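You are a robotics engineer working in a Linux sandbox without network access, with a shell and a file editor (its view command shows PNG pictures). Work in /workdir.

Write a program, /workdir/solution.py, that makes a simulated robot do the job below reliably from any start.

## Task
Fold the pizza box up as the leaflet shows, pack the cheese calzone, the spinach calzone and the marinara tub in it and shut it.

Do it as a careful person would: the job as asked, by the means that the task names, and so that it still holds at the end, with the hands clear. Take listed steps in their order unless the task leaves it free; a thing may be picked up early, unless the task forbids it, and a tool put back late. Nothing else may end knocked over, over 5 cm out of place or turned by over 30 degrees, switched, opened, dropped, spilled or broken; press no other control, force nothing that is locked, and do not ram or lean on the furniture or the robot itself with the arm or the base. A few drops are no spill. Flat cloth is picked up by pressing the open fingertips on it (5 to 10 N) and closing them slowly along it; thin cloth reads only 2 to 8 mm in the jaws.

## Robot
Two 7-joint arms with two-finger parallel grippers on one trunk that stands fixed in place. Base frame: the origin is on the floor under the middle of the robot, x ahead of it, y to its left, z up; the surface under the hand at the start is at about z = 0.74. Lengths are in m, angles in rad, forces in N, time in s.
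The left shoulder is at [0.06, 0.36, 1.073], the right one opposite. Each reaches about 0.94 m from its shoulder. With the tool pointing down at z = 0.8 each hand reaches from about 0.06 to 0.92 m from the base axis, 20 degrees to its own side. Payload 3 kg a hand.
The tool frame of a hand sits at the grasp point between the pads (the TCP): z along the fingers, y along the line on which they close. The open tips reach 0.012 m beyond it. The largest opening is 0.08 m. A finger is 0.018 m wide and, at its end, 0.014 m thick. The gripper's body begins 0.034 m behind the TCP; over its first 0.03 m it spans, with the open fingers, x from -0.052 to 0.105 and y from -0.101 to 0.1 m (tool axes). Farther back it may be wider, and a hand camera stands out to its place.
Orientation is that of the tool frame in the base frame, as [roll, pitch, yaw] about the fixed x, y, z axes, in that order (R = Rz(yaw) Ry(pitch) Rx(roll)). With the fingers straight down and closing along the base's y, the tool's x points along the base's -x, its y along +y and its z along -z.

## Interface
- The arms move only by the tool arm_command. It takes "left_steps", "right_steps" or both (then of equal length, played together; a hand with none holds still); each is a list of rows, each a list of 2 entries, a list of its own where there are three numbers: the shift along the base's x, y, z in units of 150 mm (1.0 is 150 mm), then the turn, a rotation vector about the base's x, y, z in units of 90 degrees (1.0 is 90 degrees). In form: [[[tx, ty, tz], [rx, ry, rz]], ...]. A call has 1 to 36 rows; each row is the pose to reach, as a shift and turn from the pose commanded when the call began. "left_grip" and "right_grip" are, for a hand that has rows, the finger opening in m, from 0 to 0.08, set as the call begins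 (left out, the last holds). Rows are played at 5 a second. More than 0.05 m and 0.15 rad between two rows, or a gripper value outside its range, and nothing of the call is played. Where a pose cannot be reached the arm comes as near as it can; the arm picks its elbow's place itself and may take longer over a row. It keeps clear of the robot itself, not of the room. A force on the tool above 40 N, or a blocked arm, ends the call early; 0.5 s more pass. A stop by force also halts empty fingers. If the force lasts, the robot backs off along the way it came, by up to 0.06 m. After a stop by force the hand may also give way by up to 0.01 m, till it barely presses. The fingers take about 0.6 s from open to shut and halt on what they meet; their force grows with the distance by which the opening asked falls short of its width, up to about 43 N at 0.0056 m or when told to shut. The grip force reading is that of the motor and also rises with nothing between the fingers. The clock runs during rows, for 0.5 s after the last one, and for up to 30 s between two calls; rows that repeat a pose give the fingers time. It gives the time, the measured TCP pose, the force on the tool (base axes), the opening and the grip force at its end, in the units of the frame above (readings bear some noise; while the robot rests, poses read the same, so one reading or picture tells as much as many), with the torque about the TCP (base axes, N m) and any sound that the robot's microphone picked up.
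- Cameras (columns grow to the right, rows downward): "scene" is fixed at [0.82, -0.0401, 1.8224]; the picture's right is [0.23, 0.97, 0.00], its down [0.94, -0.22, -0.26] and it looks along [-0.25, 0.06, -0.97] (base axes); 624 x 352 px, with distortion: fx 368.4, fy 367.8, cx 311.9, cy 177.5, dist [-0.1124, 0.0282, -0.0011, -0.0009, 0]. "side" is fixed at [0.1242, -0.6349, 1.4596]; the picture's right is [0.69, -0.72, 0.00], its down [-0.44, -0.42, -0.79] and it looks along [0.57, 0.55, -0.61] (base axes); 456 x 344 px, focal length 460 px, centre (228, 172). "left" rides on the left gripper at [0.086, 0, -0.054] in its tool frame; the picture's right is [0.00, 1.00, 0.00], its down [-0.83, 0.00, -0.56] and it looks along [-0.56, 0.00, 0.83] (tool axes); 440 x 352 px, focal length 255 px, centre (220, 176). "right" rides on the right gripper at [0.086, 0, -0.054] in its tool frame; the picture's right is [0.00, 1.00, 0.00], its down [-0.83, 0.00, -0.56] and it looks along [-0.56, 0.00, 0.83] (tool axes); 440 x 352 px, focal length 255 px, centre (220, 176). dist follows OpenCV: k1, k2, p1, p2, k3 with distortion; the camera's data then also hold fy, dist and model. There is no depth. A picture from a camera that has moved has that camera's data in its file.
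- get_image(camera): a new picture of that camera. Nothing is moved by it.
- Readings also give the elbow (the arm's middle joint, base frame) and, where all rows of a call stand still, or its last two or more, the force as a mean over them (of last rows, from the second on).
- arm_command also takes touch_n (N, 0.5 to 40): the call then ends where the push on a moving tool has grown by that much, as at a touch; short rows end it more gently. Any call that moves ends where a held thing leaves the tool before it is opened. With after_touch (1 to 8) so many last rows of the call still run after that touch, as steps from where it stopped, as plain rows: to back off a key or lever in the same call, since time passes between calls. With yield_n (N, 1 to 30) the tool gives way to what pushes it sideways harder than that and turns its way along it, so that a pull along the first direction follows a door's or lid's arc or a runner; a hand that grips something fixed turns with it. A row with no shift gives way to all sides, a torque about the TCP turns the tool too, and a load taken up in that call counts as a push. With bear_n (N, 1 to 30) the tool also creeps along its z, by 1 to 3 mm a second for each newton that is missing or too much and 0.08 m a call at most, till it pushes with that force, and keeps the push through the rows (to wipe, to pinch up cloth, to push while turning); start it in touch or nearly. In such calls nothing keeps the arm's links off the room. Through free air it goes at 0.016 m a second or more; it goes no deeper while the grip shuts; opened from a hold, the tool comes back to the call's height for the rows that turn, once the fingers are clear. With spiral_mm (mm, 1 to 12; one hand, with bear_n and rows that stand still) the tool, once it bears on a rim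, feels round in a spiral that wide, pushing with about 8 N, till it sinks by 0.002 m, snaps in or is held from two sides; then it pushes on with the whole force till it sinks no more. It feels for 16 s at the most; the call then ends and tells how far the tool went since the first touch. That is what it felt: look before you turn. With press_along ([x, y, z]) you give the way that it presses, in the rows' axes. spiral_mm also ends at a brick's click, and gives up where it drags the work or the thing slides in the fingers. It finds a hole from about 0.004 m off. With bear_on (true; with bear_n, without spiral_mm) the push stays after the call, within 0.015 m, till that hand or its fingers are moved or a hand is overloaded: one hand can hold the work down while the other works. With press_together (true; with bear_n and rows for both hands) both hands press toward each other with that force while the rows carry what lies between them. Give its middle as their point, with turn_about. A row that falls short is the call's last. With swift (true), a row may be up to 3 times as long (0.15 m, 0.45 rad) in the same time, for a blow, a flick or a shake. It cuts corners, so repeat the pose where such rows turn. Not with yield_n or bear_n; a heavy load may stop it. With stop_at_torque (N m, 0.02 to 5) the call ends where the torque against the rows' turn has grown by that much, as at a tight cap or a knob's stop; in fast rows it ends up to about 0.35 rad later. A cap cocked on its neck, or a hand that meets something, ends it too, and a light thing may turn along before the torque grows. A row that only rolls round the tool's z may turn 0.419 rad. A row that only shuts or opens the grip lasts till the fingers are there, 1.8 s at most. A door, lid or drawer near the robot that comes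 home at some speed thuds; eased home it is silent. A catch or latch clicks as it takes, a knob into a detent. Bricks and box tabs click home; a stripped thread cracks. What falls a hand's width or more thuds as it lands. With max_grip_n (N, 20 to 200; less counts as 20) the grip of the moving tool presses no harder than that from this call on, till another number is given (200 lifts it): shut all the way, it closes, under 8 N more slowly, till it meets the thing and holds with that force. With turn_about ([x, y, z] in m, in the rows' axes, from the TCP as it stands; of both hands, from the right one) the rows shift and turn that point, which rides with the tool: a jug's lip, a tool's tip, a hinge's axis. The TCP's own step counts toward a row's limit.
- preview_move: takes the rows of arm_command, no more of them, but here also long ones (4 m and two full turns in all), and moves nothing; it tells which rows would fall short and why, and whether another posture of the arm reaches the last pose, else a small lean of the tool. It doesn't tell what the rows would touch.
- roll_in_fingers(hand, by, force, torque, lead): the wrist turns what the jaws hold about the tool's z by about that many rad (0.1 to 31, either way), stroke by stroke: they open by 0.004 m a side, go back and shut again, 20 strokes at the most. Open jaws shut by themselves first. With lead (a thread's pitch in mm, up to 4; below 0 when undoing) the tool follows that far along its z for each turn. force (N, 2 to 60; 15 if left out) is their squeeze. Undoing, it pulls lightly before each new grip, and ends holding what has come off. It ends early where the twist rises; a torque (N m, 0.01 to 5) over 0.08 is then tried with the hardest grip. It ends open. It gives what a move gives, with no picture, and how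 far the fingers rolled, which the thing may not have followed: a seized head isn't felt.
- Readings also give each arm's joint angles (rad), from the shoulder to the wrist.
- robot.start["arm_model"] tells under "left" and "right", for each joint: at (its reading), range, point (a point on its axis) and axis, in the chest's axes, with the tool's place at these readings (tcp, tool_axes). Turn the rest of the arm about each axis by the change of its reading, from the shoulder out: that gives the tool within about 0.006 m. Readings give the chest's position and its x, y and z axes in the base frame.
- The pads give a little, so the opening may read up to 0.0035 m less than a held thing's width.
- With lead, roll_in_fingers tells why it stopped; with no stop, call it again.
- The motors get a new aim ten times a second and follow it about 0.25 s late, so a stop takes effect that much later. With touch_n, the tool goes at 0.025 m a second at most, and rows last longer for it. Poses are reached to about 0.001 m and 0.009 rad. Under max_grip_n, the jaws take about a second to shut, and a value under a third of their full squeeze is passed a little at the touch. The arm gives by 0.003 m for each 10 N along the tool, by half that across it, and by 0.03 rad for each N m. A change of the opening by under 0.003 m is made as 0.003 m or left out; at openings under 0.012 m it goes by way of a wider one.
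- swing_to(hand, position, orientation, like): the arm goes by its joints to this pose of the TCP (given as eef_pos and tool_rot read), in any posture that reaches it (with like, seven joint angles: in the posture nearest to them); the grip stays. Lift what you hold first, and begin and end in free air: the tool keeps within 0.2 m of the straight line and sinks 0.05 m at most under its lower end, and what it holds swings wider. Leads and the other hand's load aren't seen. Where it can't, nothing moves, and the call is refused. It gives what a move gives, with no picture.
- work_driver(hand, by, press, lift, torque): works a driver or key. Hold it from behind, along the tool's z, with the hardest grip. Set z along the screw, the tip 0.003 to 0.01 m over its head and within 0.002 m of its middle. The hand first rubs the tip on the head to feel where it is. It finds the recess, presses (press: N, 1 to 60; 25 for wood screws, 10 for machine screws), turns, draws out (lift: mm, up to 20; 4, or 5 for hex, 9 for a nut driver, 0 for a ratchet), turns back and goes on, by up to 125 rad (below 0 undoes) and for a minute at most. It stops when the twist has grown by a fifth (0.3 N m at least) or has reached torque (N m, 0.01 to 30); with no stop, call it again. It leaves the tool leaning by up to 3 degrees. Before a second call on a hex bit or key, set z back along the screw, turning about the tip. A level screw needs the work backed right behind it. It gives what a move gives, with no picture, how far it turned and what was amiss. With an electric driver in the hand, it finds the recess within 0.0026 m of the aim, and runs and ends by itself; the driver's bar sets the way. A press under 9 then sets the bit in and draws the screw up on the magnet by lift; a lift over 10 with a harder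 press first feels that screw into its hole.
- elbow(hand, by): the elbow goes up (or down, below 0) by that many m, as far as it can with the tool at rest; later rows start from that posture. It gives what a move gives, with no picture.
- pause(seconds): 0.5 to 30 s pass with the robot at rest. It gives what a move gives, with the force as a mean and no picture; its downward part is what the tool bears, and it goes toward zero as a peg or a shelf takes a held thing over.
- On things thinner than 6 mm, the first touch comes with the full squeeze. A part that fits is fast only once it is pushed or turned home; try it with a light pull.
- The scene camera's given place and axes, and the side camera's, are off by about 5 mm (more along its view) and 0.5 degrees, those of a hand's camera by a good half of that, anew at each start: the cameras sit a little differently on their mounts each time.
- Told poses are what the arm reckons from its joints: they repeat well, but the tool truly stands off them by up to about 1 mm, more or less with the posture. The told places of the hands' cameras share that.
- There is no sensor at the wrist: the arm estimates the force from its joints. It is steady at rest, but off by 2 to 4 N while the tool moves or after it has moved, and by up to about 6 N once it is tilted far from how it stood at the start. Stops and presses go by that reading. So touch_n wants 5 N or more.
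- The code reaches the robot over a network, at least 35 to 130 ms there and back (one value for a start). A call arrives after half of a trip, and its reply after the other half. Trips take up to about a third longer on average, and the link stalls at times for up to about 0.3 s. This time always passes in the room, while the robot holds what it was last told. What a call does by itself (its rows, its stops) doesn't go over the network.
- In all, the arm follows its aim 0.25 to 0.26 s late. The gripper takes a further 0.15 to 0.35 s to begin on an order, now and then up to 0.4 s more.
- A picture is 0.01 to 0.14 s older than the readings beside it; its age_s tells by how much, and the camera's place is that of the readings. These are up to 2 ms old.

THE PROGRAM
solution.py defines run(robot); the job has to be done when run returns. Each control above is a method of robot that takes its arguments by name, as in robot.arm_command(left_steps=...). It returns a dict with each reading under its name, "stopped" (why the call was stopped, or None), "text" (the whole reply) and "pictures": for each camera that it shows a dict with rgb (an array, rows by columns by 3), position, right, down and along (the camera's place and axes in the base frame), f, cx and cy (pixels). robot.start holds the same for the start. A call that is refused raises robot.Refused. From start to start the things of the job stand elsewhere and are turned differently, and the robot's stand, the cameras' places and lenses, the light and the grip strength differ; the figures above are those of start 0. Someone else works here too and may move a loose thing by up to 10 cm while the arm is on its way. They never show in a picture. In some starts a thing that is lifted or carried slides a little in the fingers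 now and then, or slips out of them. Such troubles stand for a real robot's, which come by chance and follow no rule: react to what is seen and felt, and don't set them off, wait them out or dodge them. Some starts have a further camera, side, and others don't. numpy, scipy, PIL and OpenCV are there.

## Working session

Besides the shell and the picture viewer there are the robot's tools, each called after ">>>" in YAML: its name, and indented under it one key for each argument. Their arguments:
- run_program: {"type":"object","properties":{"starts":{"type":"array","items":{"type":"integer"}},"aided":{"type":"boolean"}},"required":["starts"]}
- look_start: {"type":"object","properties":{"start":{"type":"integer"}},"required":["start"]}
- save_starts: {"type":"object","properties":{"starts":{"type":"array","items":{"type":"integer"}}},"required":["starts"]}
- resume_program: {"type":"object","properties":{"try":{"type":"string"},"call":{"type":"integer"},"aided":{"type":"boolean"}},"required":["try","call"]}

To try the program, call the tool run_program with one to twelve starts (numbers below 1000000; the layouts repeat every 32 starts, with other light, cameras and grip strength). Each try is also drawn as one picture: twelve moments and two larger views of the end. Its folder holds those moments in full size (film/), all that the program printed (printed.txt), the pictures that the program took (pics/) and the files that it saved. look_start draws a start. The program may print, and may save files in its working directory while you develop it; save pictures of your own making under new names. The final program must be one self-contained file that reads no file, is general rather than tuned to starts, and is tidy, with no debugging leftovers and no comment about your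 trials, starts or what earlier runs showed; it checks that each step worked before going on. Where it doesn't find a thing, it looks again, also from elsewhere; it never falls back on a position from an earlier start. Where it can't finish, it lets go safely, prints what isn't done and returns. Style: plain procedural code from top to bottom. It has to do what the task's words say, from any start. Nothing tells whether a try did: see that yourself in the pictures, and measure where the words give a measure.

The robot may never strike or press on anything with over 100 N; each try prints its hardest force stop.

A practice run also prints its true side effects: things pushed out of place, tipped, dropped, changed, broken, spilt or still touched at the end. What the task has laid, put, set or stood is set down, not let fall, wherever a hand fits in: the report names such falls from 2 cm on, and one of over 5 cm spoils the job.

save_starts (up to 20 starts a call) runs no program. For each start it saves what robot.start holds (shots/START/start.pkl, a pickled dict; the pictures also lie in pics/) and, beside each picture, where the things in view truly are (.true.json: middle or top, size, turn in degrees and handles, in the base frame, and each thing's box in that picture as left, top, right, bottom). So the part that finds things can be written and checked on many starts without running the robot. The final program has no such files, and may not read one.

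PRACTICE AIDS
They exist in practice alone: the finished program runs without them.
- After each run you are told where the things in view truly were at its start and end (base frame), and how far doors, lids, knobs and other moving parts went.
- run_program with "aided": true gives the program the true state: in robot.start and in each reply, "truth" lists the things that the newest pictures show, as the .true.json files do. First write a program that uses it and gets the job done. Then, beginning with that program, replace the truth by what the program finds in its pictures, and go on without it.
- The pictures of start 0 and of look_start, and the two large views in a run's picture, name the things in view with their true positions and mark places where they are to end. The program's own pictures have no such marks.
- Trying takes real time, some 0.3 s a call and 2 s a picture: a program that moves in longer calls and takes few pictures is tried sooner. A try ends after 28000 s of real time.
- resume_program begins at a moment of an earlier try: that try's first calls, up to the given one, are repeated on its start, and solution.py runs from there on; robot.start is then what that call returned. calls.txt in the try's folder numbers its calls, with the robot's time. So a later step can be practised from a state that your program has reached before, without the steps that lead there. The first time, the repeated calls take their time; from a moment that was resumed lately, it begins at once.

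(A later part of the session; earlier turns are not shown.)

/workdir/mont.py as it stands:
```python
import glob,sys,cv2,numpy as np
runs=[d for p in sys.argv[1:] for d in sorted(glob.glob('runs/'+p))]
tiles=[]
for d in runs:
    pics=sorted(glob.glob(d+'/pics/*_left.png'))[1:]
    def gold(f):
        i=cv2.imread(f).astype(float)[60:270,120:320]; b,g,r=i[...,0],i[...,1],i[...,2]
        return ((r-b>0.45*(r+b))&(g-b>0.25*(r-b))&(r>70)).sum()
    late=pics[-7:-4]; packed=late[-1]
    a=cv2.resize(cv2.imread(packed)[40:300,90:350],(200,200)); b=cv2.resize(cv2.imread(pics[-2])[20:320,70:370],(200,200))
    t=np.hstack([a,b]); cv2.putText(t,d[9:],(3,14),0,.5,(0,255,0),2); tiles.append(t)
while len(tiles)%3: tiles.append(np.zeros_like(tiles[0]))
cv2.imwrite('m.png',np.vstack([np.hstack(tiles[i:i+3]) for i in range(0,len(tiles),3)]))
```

View /workdir/m.png

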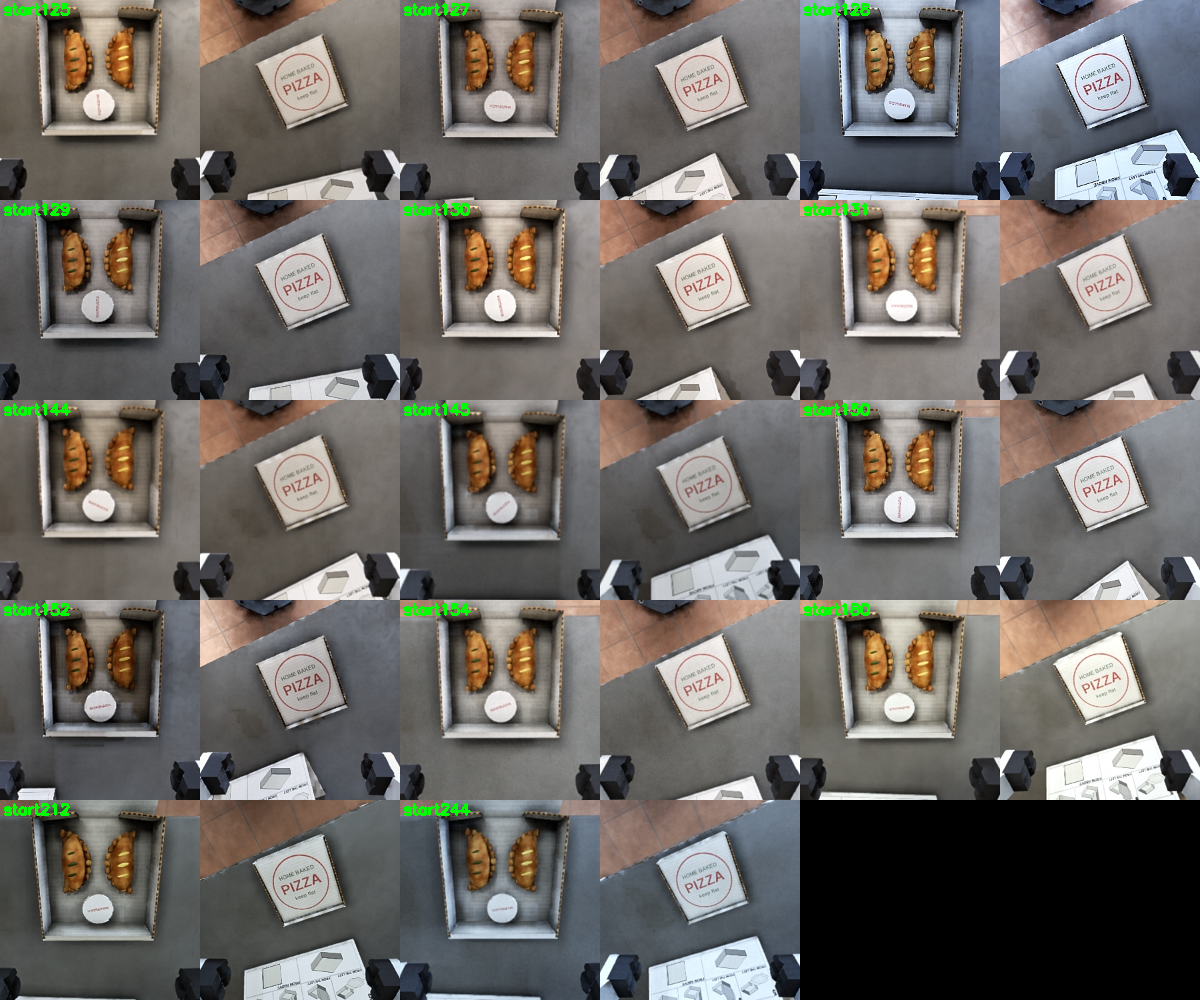

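>>> run_program:
  starts: [146,147,149,151,155,156,135]

```text
start 146: the program ran to its end; ended at 1497 s after 591 calls; force stops 0; side effects: none; picture: runs/087_start146/film.png
truly, at the start (base frame, m): pizza box middle [0.664, -0.134, 0.741], turned -177.0 degrees; cheese calzone middle [0.533, 0.117, 0.753], turned 50.0 degrees; pizza box inside top [0.665, -0.136, 0.743], turned -177.0 degrees; spinach calzone middle [0.657, 0.19, 0.753], turned 81.0 degrees; marinara tub middle [0.658, 0.326, 0.754], turned 21.0 degrees; pizza box right back ear middle [0.552, -0.262, 0.741], turned to 0.0 degrees (shut 90.0, open 0.0); pizza box back wall middle [0.67, -0.257, 0.741], turned to -0.0 degrees (shut 90.0, open 0.0); pizza box right side middle [0.546, -0.139, 0.741], turned to 0.0 degrees (shut 90.0, open 0.0); pizza box right lid wing middle [0.568, -0.384, 0.741], turned to 0.0 degrees (shut 90.0, open 0.0); pizza box lid middle [0.675, -0.375, 0.741], turned to 0.0 degrees (shut 90.0, open 0.0); pizza box left back ear middle [0.788, -0.251, 0.741], turned to 0.0 degrees (shut 90.0, open 0.0); pizza box left side middle [0.782, -0.129, 0.741], turned to 0.0 degrees (shut 90.0, open 0.0); pizza box right front ear middle [0.541, -0.017, 0.741], turned to -0.0 degrees (shut 90.0, open 0.0); pizza box front wall middle [0.659, -0.011, 0.741], turned to -0.0 degrees (shut 90.0, open 0.0); pizza box left lid wing middle [0.783, -0.374, 0.741], turned to 0.0 degrees (shut 90.0, open 0.0); pizza box wall top middle [0.657, 0.019, 0.741], turned to -0.0 degrees (shut 90.0, open 0.0)
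truly, at the end (base frame, m): pizza box middle [0.611, -0.005, 0.741], turned 90.0 degrees; cheese calzone middle [0.586, 0.03, 0.756], turned 180.0 degrees; pizza box inside top [0.609, -0.005, 0.743], turned 90.0 degrees; spinach calzone middle [0.587, -0.042, 0.756], turned 0.0 degrees; marinara tub middle [0.662, -0.005, 0.757], turned 21.0 degrees
truly, parts that move: pizza box right back ear turns from 90 (shut) to 0 (open) degrees: 0 at the start, 0 to 122.8 on the way, 89.6 at the end; pizza box back wall turns from 90 (shut) to 0 (open) degrees: -0 at the start, -0.7 to 90.4 on the way, 89.8 at the end; pizza box right side turns from 90 (shut) to 0 (open) degrees: 0 at the start, 0 to 103.8 on the way, 89.5 at the end; pizza box right lid wing turns from 90 (shut) to 0 (open) degrees: 0 at the start, 0 to 114.4 on the way, 88 at the end; pizza box lid turns from 90 (shut) to 0 (open) degrees: 0 at the start, -1.6 to 92.2 on the way, 92.2 at the end; pizza box left back ear turns from 90 (shut) to 0 (open) degrees: 0 at the start, -0.3 to 128.9 on the way, 89.6 at the end; pizza box left side turns from 90 (shut) to 0 (open) degrees: 0 at the start, 0 to 102.6 on the way, 89.5 at the end; pizza box right front ear turns from 90 (shut) to 0 (open) degrees: -0 at the start, -0.1 to 108 on the way, 89.6 at the end
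The box is folded, packed and shut.

start 147: the program ran to its end; ended at 1446 s after 577 calls; force stops 0; side effects: none; picture: runs/087_start147/film.png
truly, at the start (base frame, m): pizza box middle [0.663, -0.002, 0.741], turned -161.0 degrees; cheese calzone middle [0.605, 0.308, 0.753], turned 41.0 degrees; pizza box inside top [0.664, -0.004, 0.743], turned -161.0 degrees; spinach calzone middle [0.804, 0.319, 0.753], turned -38.0 degrees; marinara tub middle [0.849, 0.091, 0.754], turned 141.0 degrees; pizza box right back ear middle [0.592, -0.157, 0.741], turned to 0.0 degrees (shut 90.0, open 0.0); pizza box right side middle [0.552, -0.041, 0.741], turned to 0.0 degrees (shut 90.0, open 0.0); pizza box right lid wing middle [0.641, -0.269, 0.741], turned to 0.0 degrees (shut 90.0, open 0.0); pizza box back wall middle [0.704, -0.119, 0.741], turned to -0.0 degrees (shut 90.0, open 0.0); pizza box lid middle [0.742, -0.23, 0.741], turned to 0.0 degrees (shut 90.0, open 0.0); pizza box inner wall middle [0.604, 0.17, 0.741], turned to 0.0 degrees (shut 90.0, open 0.0); pizza box right front ear middle [0.512, 0.075, 0.741], turned to -0.0 degrees (shut 90.0, open 0.0); pizza box wall top middle [0.614, 0.143, 0.741], turned to -0.0 degrees (shut 90.0, open 0.0); pizza box left back ear middle [0.815, -0.08, 0.741], turned to 0.0 degrees (shut 90.0, open 0.0); pizza box front wall middle [0.623, 0.114, 0.741], turned to -0.0 degrees (shut 90.0, open 0.0); pizza box lid flap middle [0.779, -0.338, 0.741], turned to 0.0 degrees (shut 90.0, open 0.0)
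truly, at the end (base frame, m): pizza box middle [0.607, 0.001, 0.741], turned 91.0 degrees; cheese calzone middle [0.583, 0.036, 0.756], turned -179.0 degrees; pizza box inside top [0.605, 0.001, 0.743], turned 91.0 degrees; spinach calzone middle [0.584, -0.036, 0.756], turned 1.0 degrees; marinara tub middle [0.66, 0.003, 0.757], turned 146.0 degrees
truly, parts that move: pizza box right back ear turns from 90 (shut) to 0 (open) degrees: 0 at the start, -0.6 to 125.6 on the way, 89.6 at the end; pizza box right side turns from 90 (shut) to 0 (open) degrees: 0 at the start, 0 to 103.6 on the way, 89.5 at the end; pizza box right lid wing turns from 90 (shut) to 0 (open) degrees: 0 at the start, -0.2 to 114.9 on the way, 88 at the end; pizza box back wall turns from 90 (shut) to 0 (open) degrees: -0 at the start, -1.2 to 90.4 on the way, 89.5 at the end; pizza box lid turns from 90 (shut) to 0 (open) degrees: 0 at the start, -1.6 to 92.6 on the way, 92.6 at the end; pizza box inner wall turns from 90 (shut) to 0 (open) degrees: 0 at the start, 0 to 110.6 on the way, 89.2 at the end; pizza box right front ear turns from 90 (shut) to 0 (open) degrees: -0 at the start, -0 to 108 on the way, 89.6 at the end; pizza box wall top turns from 90 (shut) to 0 (open) degrees: -0 at the start, -0 to 98.2 on the way, 90 at the end
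The box is folded, packed and shut.

start 149: the program ran to its end; ended at 1613 s after 662 calls; force stops 0; side effects: none; picture: runs/087_start149/film.png
truly, at the start (base frame, m): pizza box middle [0.701, -0.307, 0.741], turned -164.0 degrees; cheese calzone middle [0.627, 0.095, 0.753], turned -40.0 degrees; pizza box inside top [0.701, -0.309, 0.743], turned -164.0 degrees; spinach calzone middle [0.763, 0.13, 0.753], turned -41.0 degrees; marinara tub middle [0.824, -0.007, 0.754], turned -122.0 degrees; pizza box right front ear middle [0.554, -0.221, 0.741], turned to -0.0 degrees (shut 90.0, open 0.0); pizza box right side middle [0.587, -0.339, 0.741], turned to 0.0 degrees (shut 90.0, open 0.0); pizza box front wall middle [0.668, -0.189, 0.741], turned to -0.0 degrees (shut 90.0, open 0.0); pizza box wall top middle [0.66, -0.16, 0.741], turned to -0.0 degrees (shut 90.0, open 0.0); pizza box inner wall middle [0.652, -0.132, 0.741], turned to -0.0 degrees (shut 90.0, open 0.0); pizza box right back ear middle [0.62, -0.457, 0.741], turned to 0.0 degrees (shut 90.0, open 0.0); pizza box back wall middle [0.734, -0.426, 0.741], turned to -0.0 degrees (shut 90.0, open 0.0); pizza box left front ear middle [0.781, -0.158, 0.741], turned to -0.0 degrees (shut 90.0, open 0.0); pizza box left side middle [0.815, -0.276, 0.741], turned to 0.0 degrees (shut 90.0, open 0.0); pizza box right lid wing middle [0.663, -0.572, 0.741], turned to 0.0 degrees (shut 90.0, open 0.0); pizza box left back ear middle [0.847, -0.394, 0.741], turned to 0.0 degrees (shut 90.0, open 0.0)
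truly, at the end (base frame, m): pizza box middle [0.612, -0.002, 0.741], turned 90.0 degrees; cheese calzone middle [0.586, 0.033, 0.756], turned 179.0 degrees; pizza box inside top [0.611, -0.002, 0.743], turned 90.0 degrees; spinach calzone middle [0.589, -0.039, 0.756], turned 0.0 degrees; marinara tub middle [0.666, -0.004, 0.757], turned -124.0 degrees
truly, parts that move: pizza box right front ear turns from 90 (shut) to 0 (open) degrees: -0 at the start, -0.7 to 107.5 on the way, 89.6 at the end; pizza box right side turns from 90 (shut) to 0 (open) degrees: 0 at the start, 0 to 103.1 on the way, 89.5 at the end; pizza box front wall turns from 90 (shut) to 0 (open) degrees: -0 at the start, -0 to 97.9 on the way, 89.5 at the end; pizza box wall top turns from 90 (shut) to 0 (open) degrees: -0 at the start, -0 to 98.2 on the way, 89.9 at the end; pizza box inner wall turns from 90 (shut) to 0 (open) degrees: -0 at the start, -0 to 111.8 on the way, 89.4 at the end; pizza box right back ear turns from 90 (shut) to 0 (open) degrees: 0 at the start, 0 to 125.1 on the way, 89.6 at the end; pizza box back wall turns from 90 (shut) to 0 (open) degrees: -0 at the start, -1.7 to 90.4 on the way, 89.9 at the end; pizza box left front ear turns from 90 (shut) to 0 (open) degrees: -0 at the start, -0.1 to 107.6 on the way, 89.6 at the end
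The box is folded, packed and shut.

start 151: the program ran to its end; ended at 1535 s after 633 calls; force stops 0; side effects: none; picture: runs/087_start151/film.png
truly, at the start (base frame, m): pizza box middle [0.62, -0.196, 0.741], turned -177.0 degrees; cheese calzone middle [0.533, 0.051, 0.753], turned -158.0 degrees; pizza box inside top [0.62, -0.198, 0.743], turned -177.0 degrees; spinach calzone middle [0.671, 0.09, 0.753], turned 136.0 degrees; marinara tub middle [0.81, 0.122, 0.754], turned -103.0 degrees; pizza box right back ear middle [0.508, -0.325, 0.741], turned to 0.0 degrees (shut 90.0, open 0.0); pizza box back wall middle [0.626, -0.319, 0.741], turned to -0.0 degrees (shut 90.0, open 0.0); pizza box right side middle [0.502, -0.202, 0.741], turned to 0.0 degrees (shut 90.0, open 0.0); pizza box right lid wing middle [0.524, -0.446, 0.741], turned to 0.0 degrees (shut 90.0, open 0.0); pizza box lid middle [0.632, -0.437, 0.741], turned to 0.0 degrees (shut 90.0, open 0.0); pizza box inner wall middle [0.61, -0.014, 0.741], turned to -0.0 degrees (shut 90.0, open 0.0); pizza box left back ear middle [0.744, -0.313, 0.741], turned to 0.0 degrees (shut 90.0, open 0.0); pizza box wall top middle [0.612, -0.043, 0.741], turned to -0.0 degrees (shut 90.0, open 0.0); pizza box right front ear middle [0.495, -0.08, 0.741], turned to -0.0 degrees (shut 90.0, open 0.0); pizza box left side middle [0.738, -0.19, 0.741], turned to 0.0 degrees (shut 90.0, open 0.0); pizza box left lid wing middle [0.74, -0.435, 0.741], turned to 0.0 degrees (shut 90.0, open 0.0)
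truly, at the end (base frame, m): pizza box middle [0.611, -0.004, 0.741], turned 91.0 degrees; cheese calzone middle [0.585, 0.03, 0.756], turned 180.0 degrees; pizza box inside top [0.609, -0.004, 0.743], turned 91.0 degrees; spinach calzone middle [0.587, -0.041, 0.756], turned 1.0 degrees; marinara tub middle [0.664, -0.005, 0.757], turned -103.0 degrees
truly, parts that move: pizza box right back ear turns from 90 (shut) to 0 (open) degrees: 0 at the start, -0.6 to 123.3 on the way, 89.6 at the end; pizza box back wall turns from 90 (shut) to 0 (open) degrees: -0 at the start, -0.7 to 90.4 on the way, 89.6 at the end; pizza box right side turns from 90 (shut) to 0 (open) degrees: 0 at the start, 0 to 103.6 on the way, 89.5 at the end; pizza box right lid wing turns from 90 (shut) to 0 (open) degrees: 0 at the start, 0 to 114.6 on the way, 88 at the end; pizza box lid turns from 90 (shut) to 0 (open) degrees: 0 at the start, -1.5 to 92.3 on the way, 92.3 at the end; pizza box inner wall turns from 90 (shut) to 0 (open) degrees: -0 at the start, -0 to 110.8 on the way, 88.6 at the end; pizza box left back ear turns from 90 (shut) to 0 (open) degrees: 0 at the start, 0 to 128.6 on the way, 89.6 at the end; pizza box wall top turns from 90 (shut) to 0 (open) degrees: -0 at the start, -0 to 98.2 on the way, 91 at the end
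The box is folded, packed and shut.

start 155: the program ran to its end; ended at 1623 s after 713 calls; force stops 0; side effects: none; picture: runs/087_start155/film.png
truly, at the start (base frame, m): pizza box middle [0.569, -0.17, 0.741], turned -179.0 degrees; cheese calzone middle [0.502, 0.194, 0.753], turned 73.0 degrees; pizza box inside top [0.569, -0.172, 0.743], turned -179.0 degrees; spinach calzone middle [0.688, 0.154, 0.753], turned 103.0 degrees; marinara tub middle [0.771, 0.033, 0.754], turned 139.0 degrees; pizza box right back ear middle [0.452, -0.294, 0.741], turned to 0.0 degrees (shut 90.0, open 0.0); pizza box back wall middle [0.571, -0.293, 0.741], turned to -0.0 degrees (shut 90.0, open 0.0); pizza box right side middle [0.451, -0.172, 0.741], turned to -0.0 degrees (shut 90.0, open 0.0); pizza box right lid wing middle [0.464, -0.416, 0.741], turned to 0.0 degrees (shut 90.0, open 0.0); pizza box lid middle [0.572, -0.411, 0.741], turned to 0.0 degrees (shut 90.0, open 0.0); pizza box left back ear middle [0.689, -0.291, 0.741], turned to 0.0 degrees (shut 90.0, open 0.0); pizza box inner wall middle [0.567, 0.012, 0.741], turned to -0.0 degrees (shut 90.0, open 0.0); pizza box left side middle [0.687, -0.169, 0.741], turned to 0.0 degrees (shut 90.0, open 0.0); pizza box wall top middle [0.567, -0.017, 0.741], turned to -0.0 degrees (shut 90.0, open 0.0); pizza box left lid wing middle [0.68, -0.414, 0.741], turned to 0.0 degrees (shut 90.0, open 0.0); pizza box left front ear middle [0.686, -0.046, 0.741], turned to -0.0 degrees (shut 90.0, open 0.0)
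truly, at the end (base frame, m): pizza box middle [0.612, 0.004, 0.741], turned 89.0 degrees; cheese calzone middle [0.589, 0.04, 0.756], turned 179.0 degrees; pizza box inside top [0.61, 0.004, 0.743], turned 89.0 degrees; spinach calzone middle [0.585, -0.032, 0.756], turned -1.0 degrees; marinara tub middle [0.665, 0.003, 0.757], turned 138.0 degrees
truly, parts that move: pizza box right back ear turns from 90 (shut) to 0 (open) degrees: 0 at the start, -0.3 to 124.8 on the way, 89.8 at the end; pizza box back wall turns from 90 (shut) to 0 (open) degrees: -0 at the start, -1.5 to 90.4 on the way, 89.9 at the end; pizza box right side turns from 90 (shut) to 0 (open) degrees: -0 at the start, -0 to 103.9 on the way, 89.5 at the end; pizza box right lid wing turns from 90 (shut) to 0 (open) degrees: 0 at the start, 0 to 115.2 on the way, 88 at the end; pizza box lid turns from 90 (shut) to 0 (open) degrees: 0 at the start, -1.4 to 92.2 on the way, 92.2 at the end; pizza box left back ear turns from 90 (shut) to 0 (open) degrees: 0 at the start, 0 to 127.9 on the way, 89.8 at the end; pizza box inner wall turns from 90 (shut) to 0 (open) degrees: -0 at the start, -0 to 110.3 on the way, 89.2 at the end; pizza box left side turns from 90 (shut) to 0 (open) degrees: 0 at the start, 0 to 102.2 on the way, 89.5 at the end
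Setback: the calzone is not in the fingers
The box is folded, packed and shut.

start 156: the program ran to its end; ended at 1485 s after 613 calls; force stops 0; side effects: none; picture: runs/087_start156/film.png
truly, at the start (base frame, m): pizza box middle [0.603, -0.197, 0.741], turned 164.0 degrees; cheese calzone middle [0.551, 0.198, 0.753], turned -69.0 degrees; pizza box inside top [0.603, -0.199, 0.743], turned 164.0 degrees; spinach calzone middle [0.669, 0.127, 0.753], turned 79.0 degrees; marinara tub middle [0.828, 0.122, 0.754], turned -124.0 degrees; pizza box right back ear middle [0.456, -0.283, 0.741], turned to 0.0 degrees (shut 90.0, open 0.0); pizza box back wall middle [0.57, -0.316, 0.741], turned to -0.0 degrees (shut 90.0, open 0.0); pizza box right side middle [0.489, -0.165, 0.741], turned to 0.0 degrees (shut 90.0, open 0.0); pizza box right lid wing middle [0.433, -0.404, 0.741], turned to 0.0 degrees (shut 90.0, open 0.0); pizza box lid middle [0.538, -0.429, 0.741], turned to 0.0 degrees (shut 90.0, open 0.0); pizza box left back ear middle [0.684, -0.347, 0.741], turned to 0.0 degrees (shut 90.0, open 0.0); pizza box left side middle [0.717, -0.229, 0.741], turned to 0.0 degrees (shut 90.0, open 0.0); pizza box right front ear middle [0.522, -0.047, 0.741], turned to -0.0 degrees (shut 90.0, open 0.0); pizza box front wall middle [0.636, -0.078, 0.741], turned to -0.0 degrees (shut 90.0, open 0.0); pizza box left lid wing middle [0.641, -0.462, 0.741], turned to 0.0 degrees (shut 90.0, open 0.0); pizza box wall top middle [0.644, -0.05, 0.741], turned to -0.0 degrees (shut 90.0, open 0.0)
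truly, at the end (base frame, m): pizza box middle [0.61, -0.001, 0.741], turned 90.0 degrees; cheese calzone middle [0.581, 0.034, 0.756], turned 180.0 degrees; pizza box inside top [0.608, -0.001, 0.743], turned 90.0 degrees; spinach calzone middle [0.584, -0.037, 0.756], turned 0.0 degrees
truly, parts that move: pizza box right back ear turns from 90 (shut) to 0 (open) degrees: 0 at the start, -0.2 to 131.8 on the way, 89.6 at the end; pizza box back wall turns from 90 (shut) to 0 (open) degrees: -0 at the start, -0.5 to 90.4 on the way, 90 at the end; pizza box right side turns from 90 (shut) to 0 (open) degrees: 0 at the start, 0 to 103.4 on the way, 89.5 at the end; pizza box right lid wing turns from 90 (shut) to 0 (open) degrees: 0 at the start, -0.3 to 114.6 on the way, 88 at the end; pizza box lid turns from 90 (shut) to 0 (open) degrees: 0 at the start, -0.4 to 92.1 on the way, 92.1 at the end; pizza box left back ear turns from 90 (shut) to 0 (open) degrees: 0 at the start, -0.1 to 123.3 on the way, 89.6 at the end; pizza box left side turns from 90 (shut) to 0 (open) degrees: 0 at the start, 0 to 103.1 on the way, 89.5 at the end; pizza box right front ear turns from 90 (shut) to 0 (open) degrees: -0 at the start, -0.2 to 107.8 on the way, 89.6 at the end
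The box is folded, packed and shut.

start 135: the program ran to its end; ended at 1683 s after 750 calls; force stops 0; side effects: none; picture: runs/087_start135/film.png
truly, at the start (base frame, m): pizza box middle [0.619, -0.188, 0.741], turned -159.0 degrees; cheese calzone middle [0.552, 0.143, 0.753], turned -21.0 degrees; pizza box inside top [0.62, -0.19, 0.743], turned -159.0 degrees; spinach calzone middle [0.533, 0.038, 0.753], turned 169.0 degrees; marinara tub middle [0.733, 0.068, 0.754], turned 145.0 degrees; pizza box inner wall middle [0.554, -0.017, 0.742], turned to -0.0 degrees (shut 90.0, open 0.0); pizza box right side middle [0.509, -0.23, 0.741], turned to 0.0 degrees (shut 90.0, open 0.0); pizza box right back ear middle [0.552, -0.344, 0.741], turned to 0.0 degrees (shut 90.0, open 0.0); pizza box wall top middle [0.565, -0.045, 0.742], turned to -0.0 degrees (shut 90.0, open 0.0); pizza box back wall middle [0.663, -0.303, 0.741], turned to -0.0 degrees (shut 90.0, open 0.0); pizza box front wall middle [0.575, -0.073, 0.742], turned to 0.0 degrees (shut 90.0, open 0.0); pizza box right front ear middle [0.465, -0.115, 0.742], turned to 0.0 degrees (shut 90.0, open 0.0); pizza box left front ear middle [0.686, -0.032, 0.741], turned to -0.0 degrees (shut 90.0, open 0.0); pizza box right lid wing middle [0.605, -0.455, 0.741], turned to 0.0 degrees (shut 90.0, open 0.0); pizza box lid middle [0.705, -0.414, 0.741], turned to 0.0 degrees (shut 90.0, open 0.0); pizza box left side middle [0.73, -0.146, 0.741], turned to 0.0 degrees (shut 90.0, open 0.0)
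truly, at the end (base frame, m): pizza box middle [0.611, 0.0, 0.741], turned 89.0 degrees; cheese calzone middle [0.584, 0.035, 0.756], turned 179.0 degrees; pizza box inside top [0.609, 0.0, 0.743], turned 89.0 degrees; spinach calzone middle [0.582, -0.035, 0.756], turned -1.0 degrees; marinara tub middle [0.663, -0.001, 0.757], turned 145.0 degrees
truly, parts that move: pizza box inner wall turns from 90 (shut) to 0 (open) degrees: -0 at the start, -0 to 109.8 on the way, 89.1 at the end; pizza box right side turns from 90 (shut) to 0 (open) degrees: 0 at the start, 0 to 103.6 on the way, 89.5 at the end; pizza box right back ear turns from 90 (shut) to 0 (open) degrees: 0 at the start, -0.6 to 125.6 on the way, 89.6 at the end; pizza box wall top turns from 90 (shut) to 0 (open) degrees: -0 at the start, -0 to 98.3 on the way, 90.2 at the end; pizza box back wall turns from 90 (shut) to 0 (open) degrees: -0 at the start, -0.5 to 90.5 on the way, 89.5 at the end; pizza box front wall turns from 90 (shut) to 0 (open) degrees: 0 at the start, 0 to 98.8 on the way, 89.5 at the end; pizza box right front ear turns from 90 (shut) to 0 (open) degrees: 0 at the start, 0 to 108 on the way, 89.6 at the end; pizza box left front ear turns from 90 (shut) to 0 (open) degrees: -0 at the start, -0.4 to 107.9 on the way, 89.6 at the end
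Setback: the calzone is not in the fingers
The box is folded, packed and shut.
```

```bash
cd /workdir && cmp solution.py good_086.py && python3 mont.py '087_*'
```

```text
(no output)
```

View /workdir/m.png

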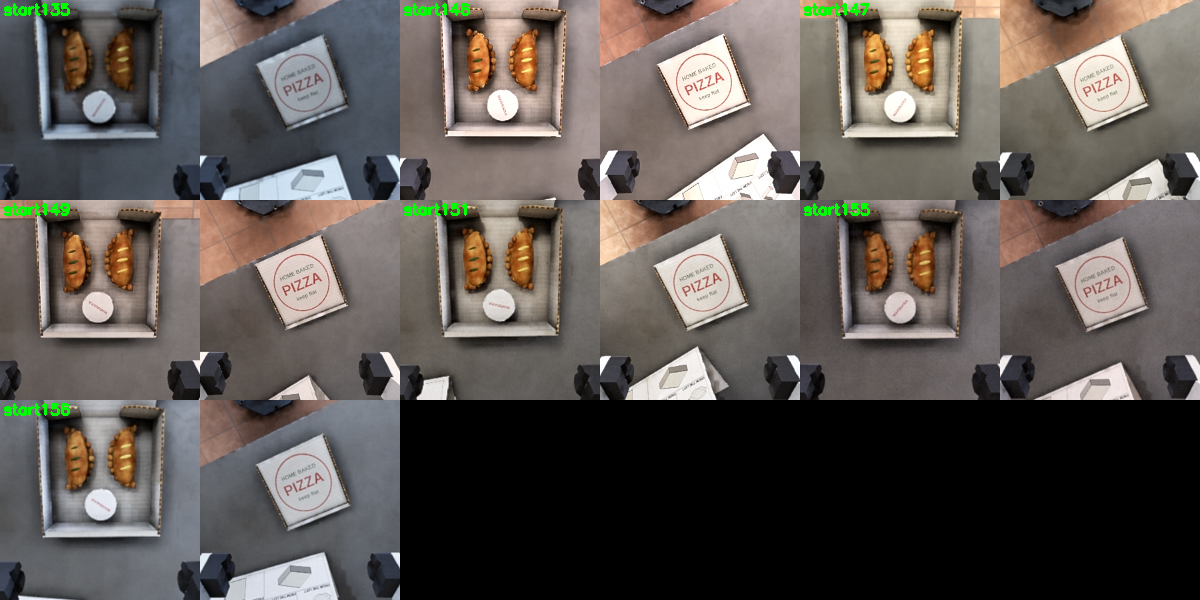

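```bash
cd /workdir; cmp solution.py runs/087_start135/solution.py && echo "final file = tested file"; grep -n -i "truth\|pickle\|open(\|DEV\b\|log(" solution.py | grep -v "np.log"; grep -n "#" solution.py | grep -i "start\b\|run\b\|tried\|trial\|earlier"; grep -n "print(" solution.py
```

```text
final file = tested file
1508:    upright = 86, max(start[1], 10), 139         # the hands slip a little toward the hinge, which keeps the tray down
1563:            print(f'The {hand} hand is not yet out of the way: {trouble}')
1575:            print(f'Setback: {trouble}')
1666:            print('Not done: ' + '; '.join(what for what, _ in steps[index:]) + '.')
1669:    print('The box is folded, packed and shut.')
```

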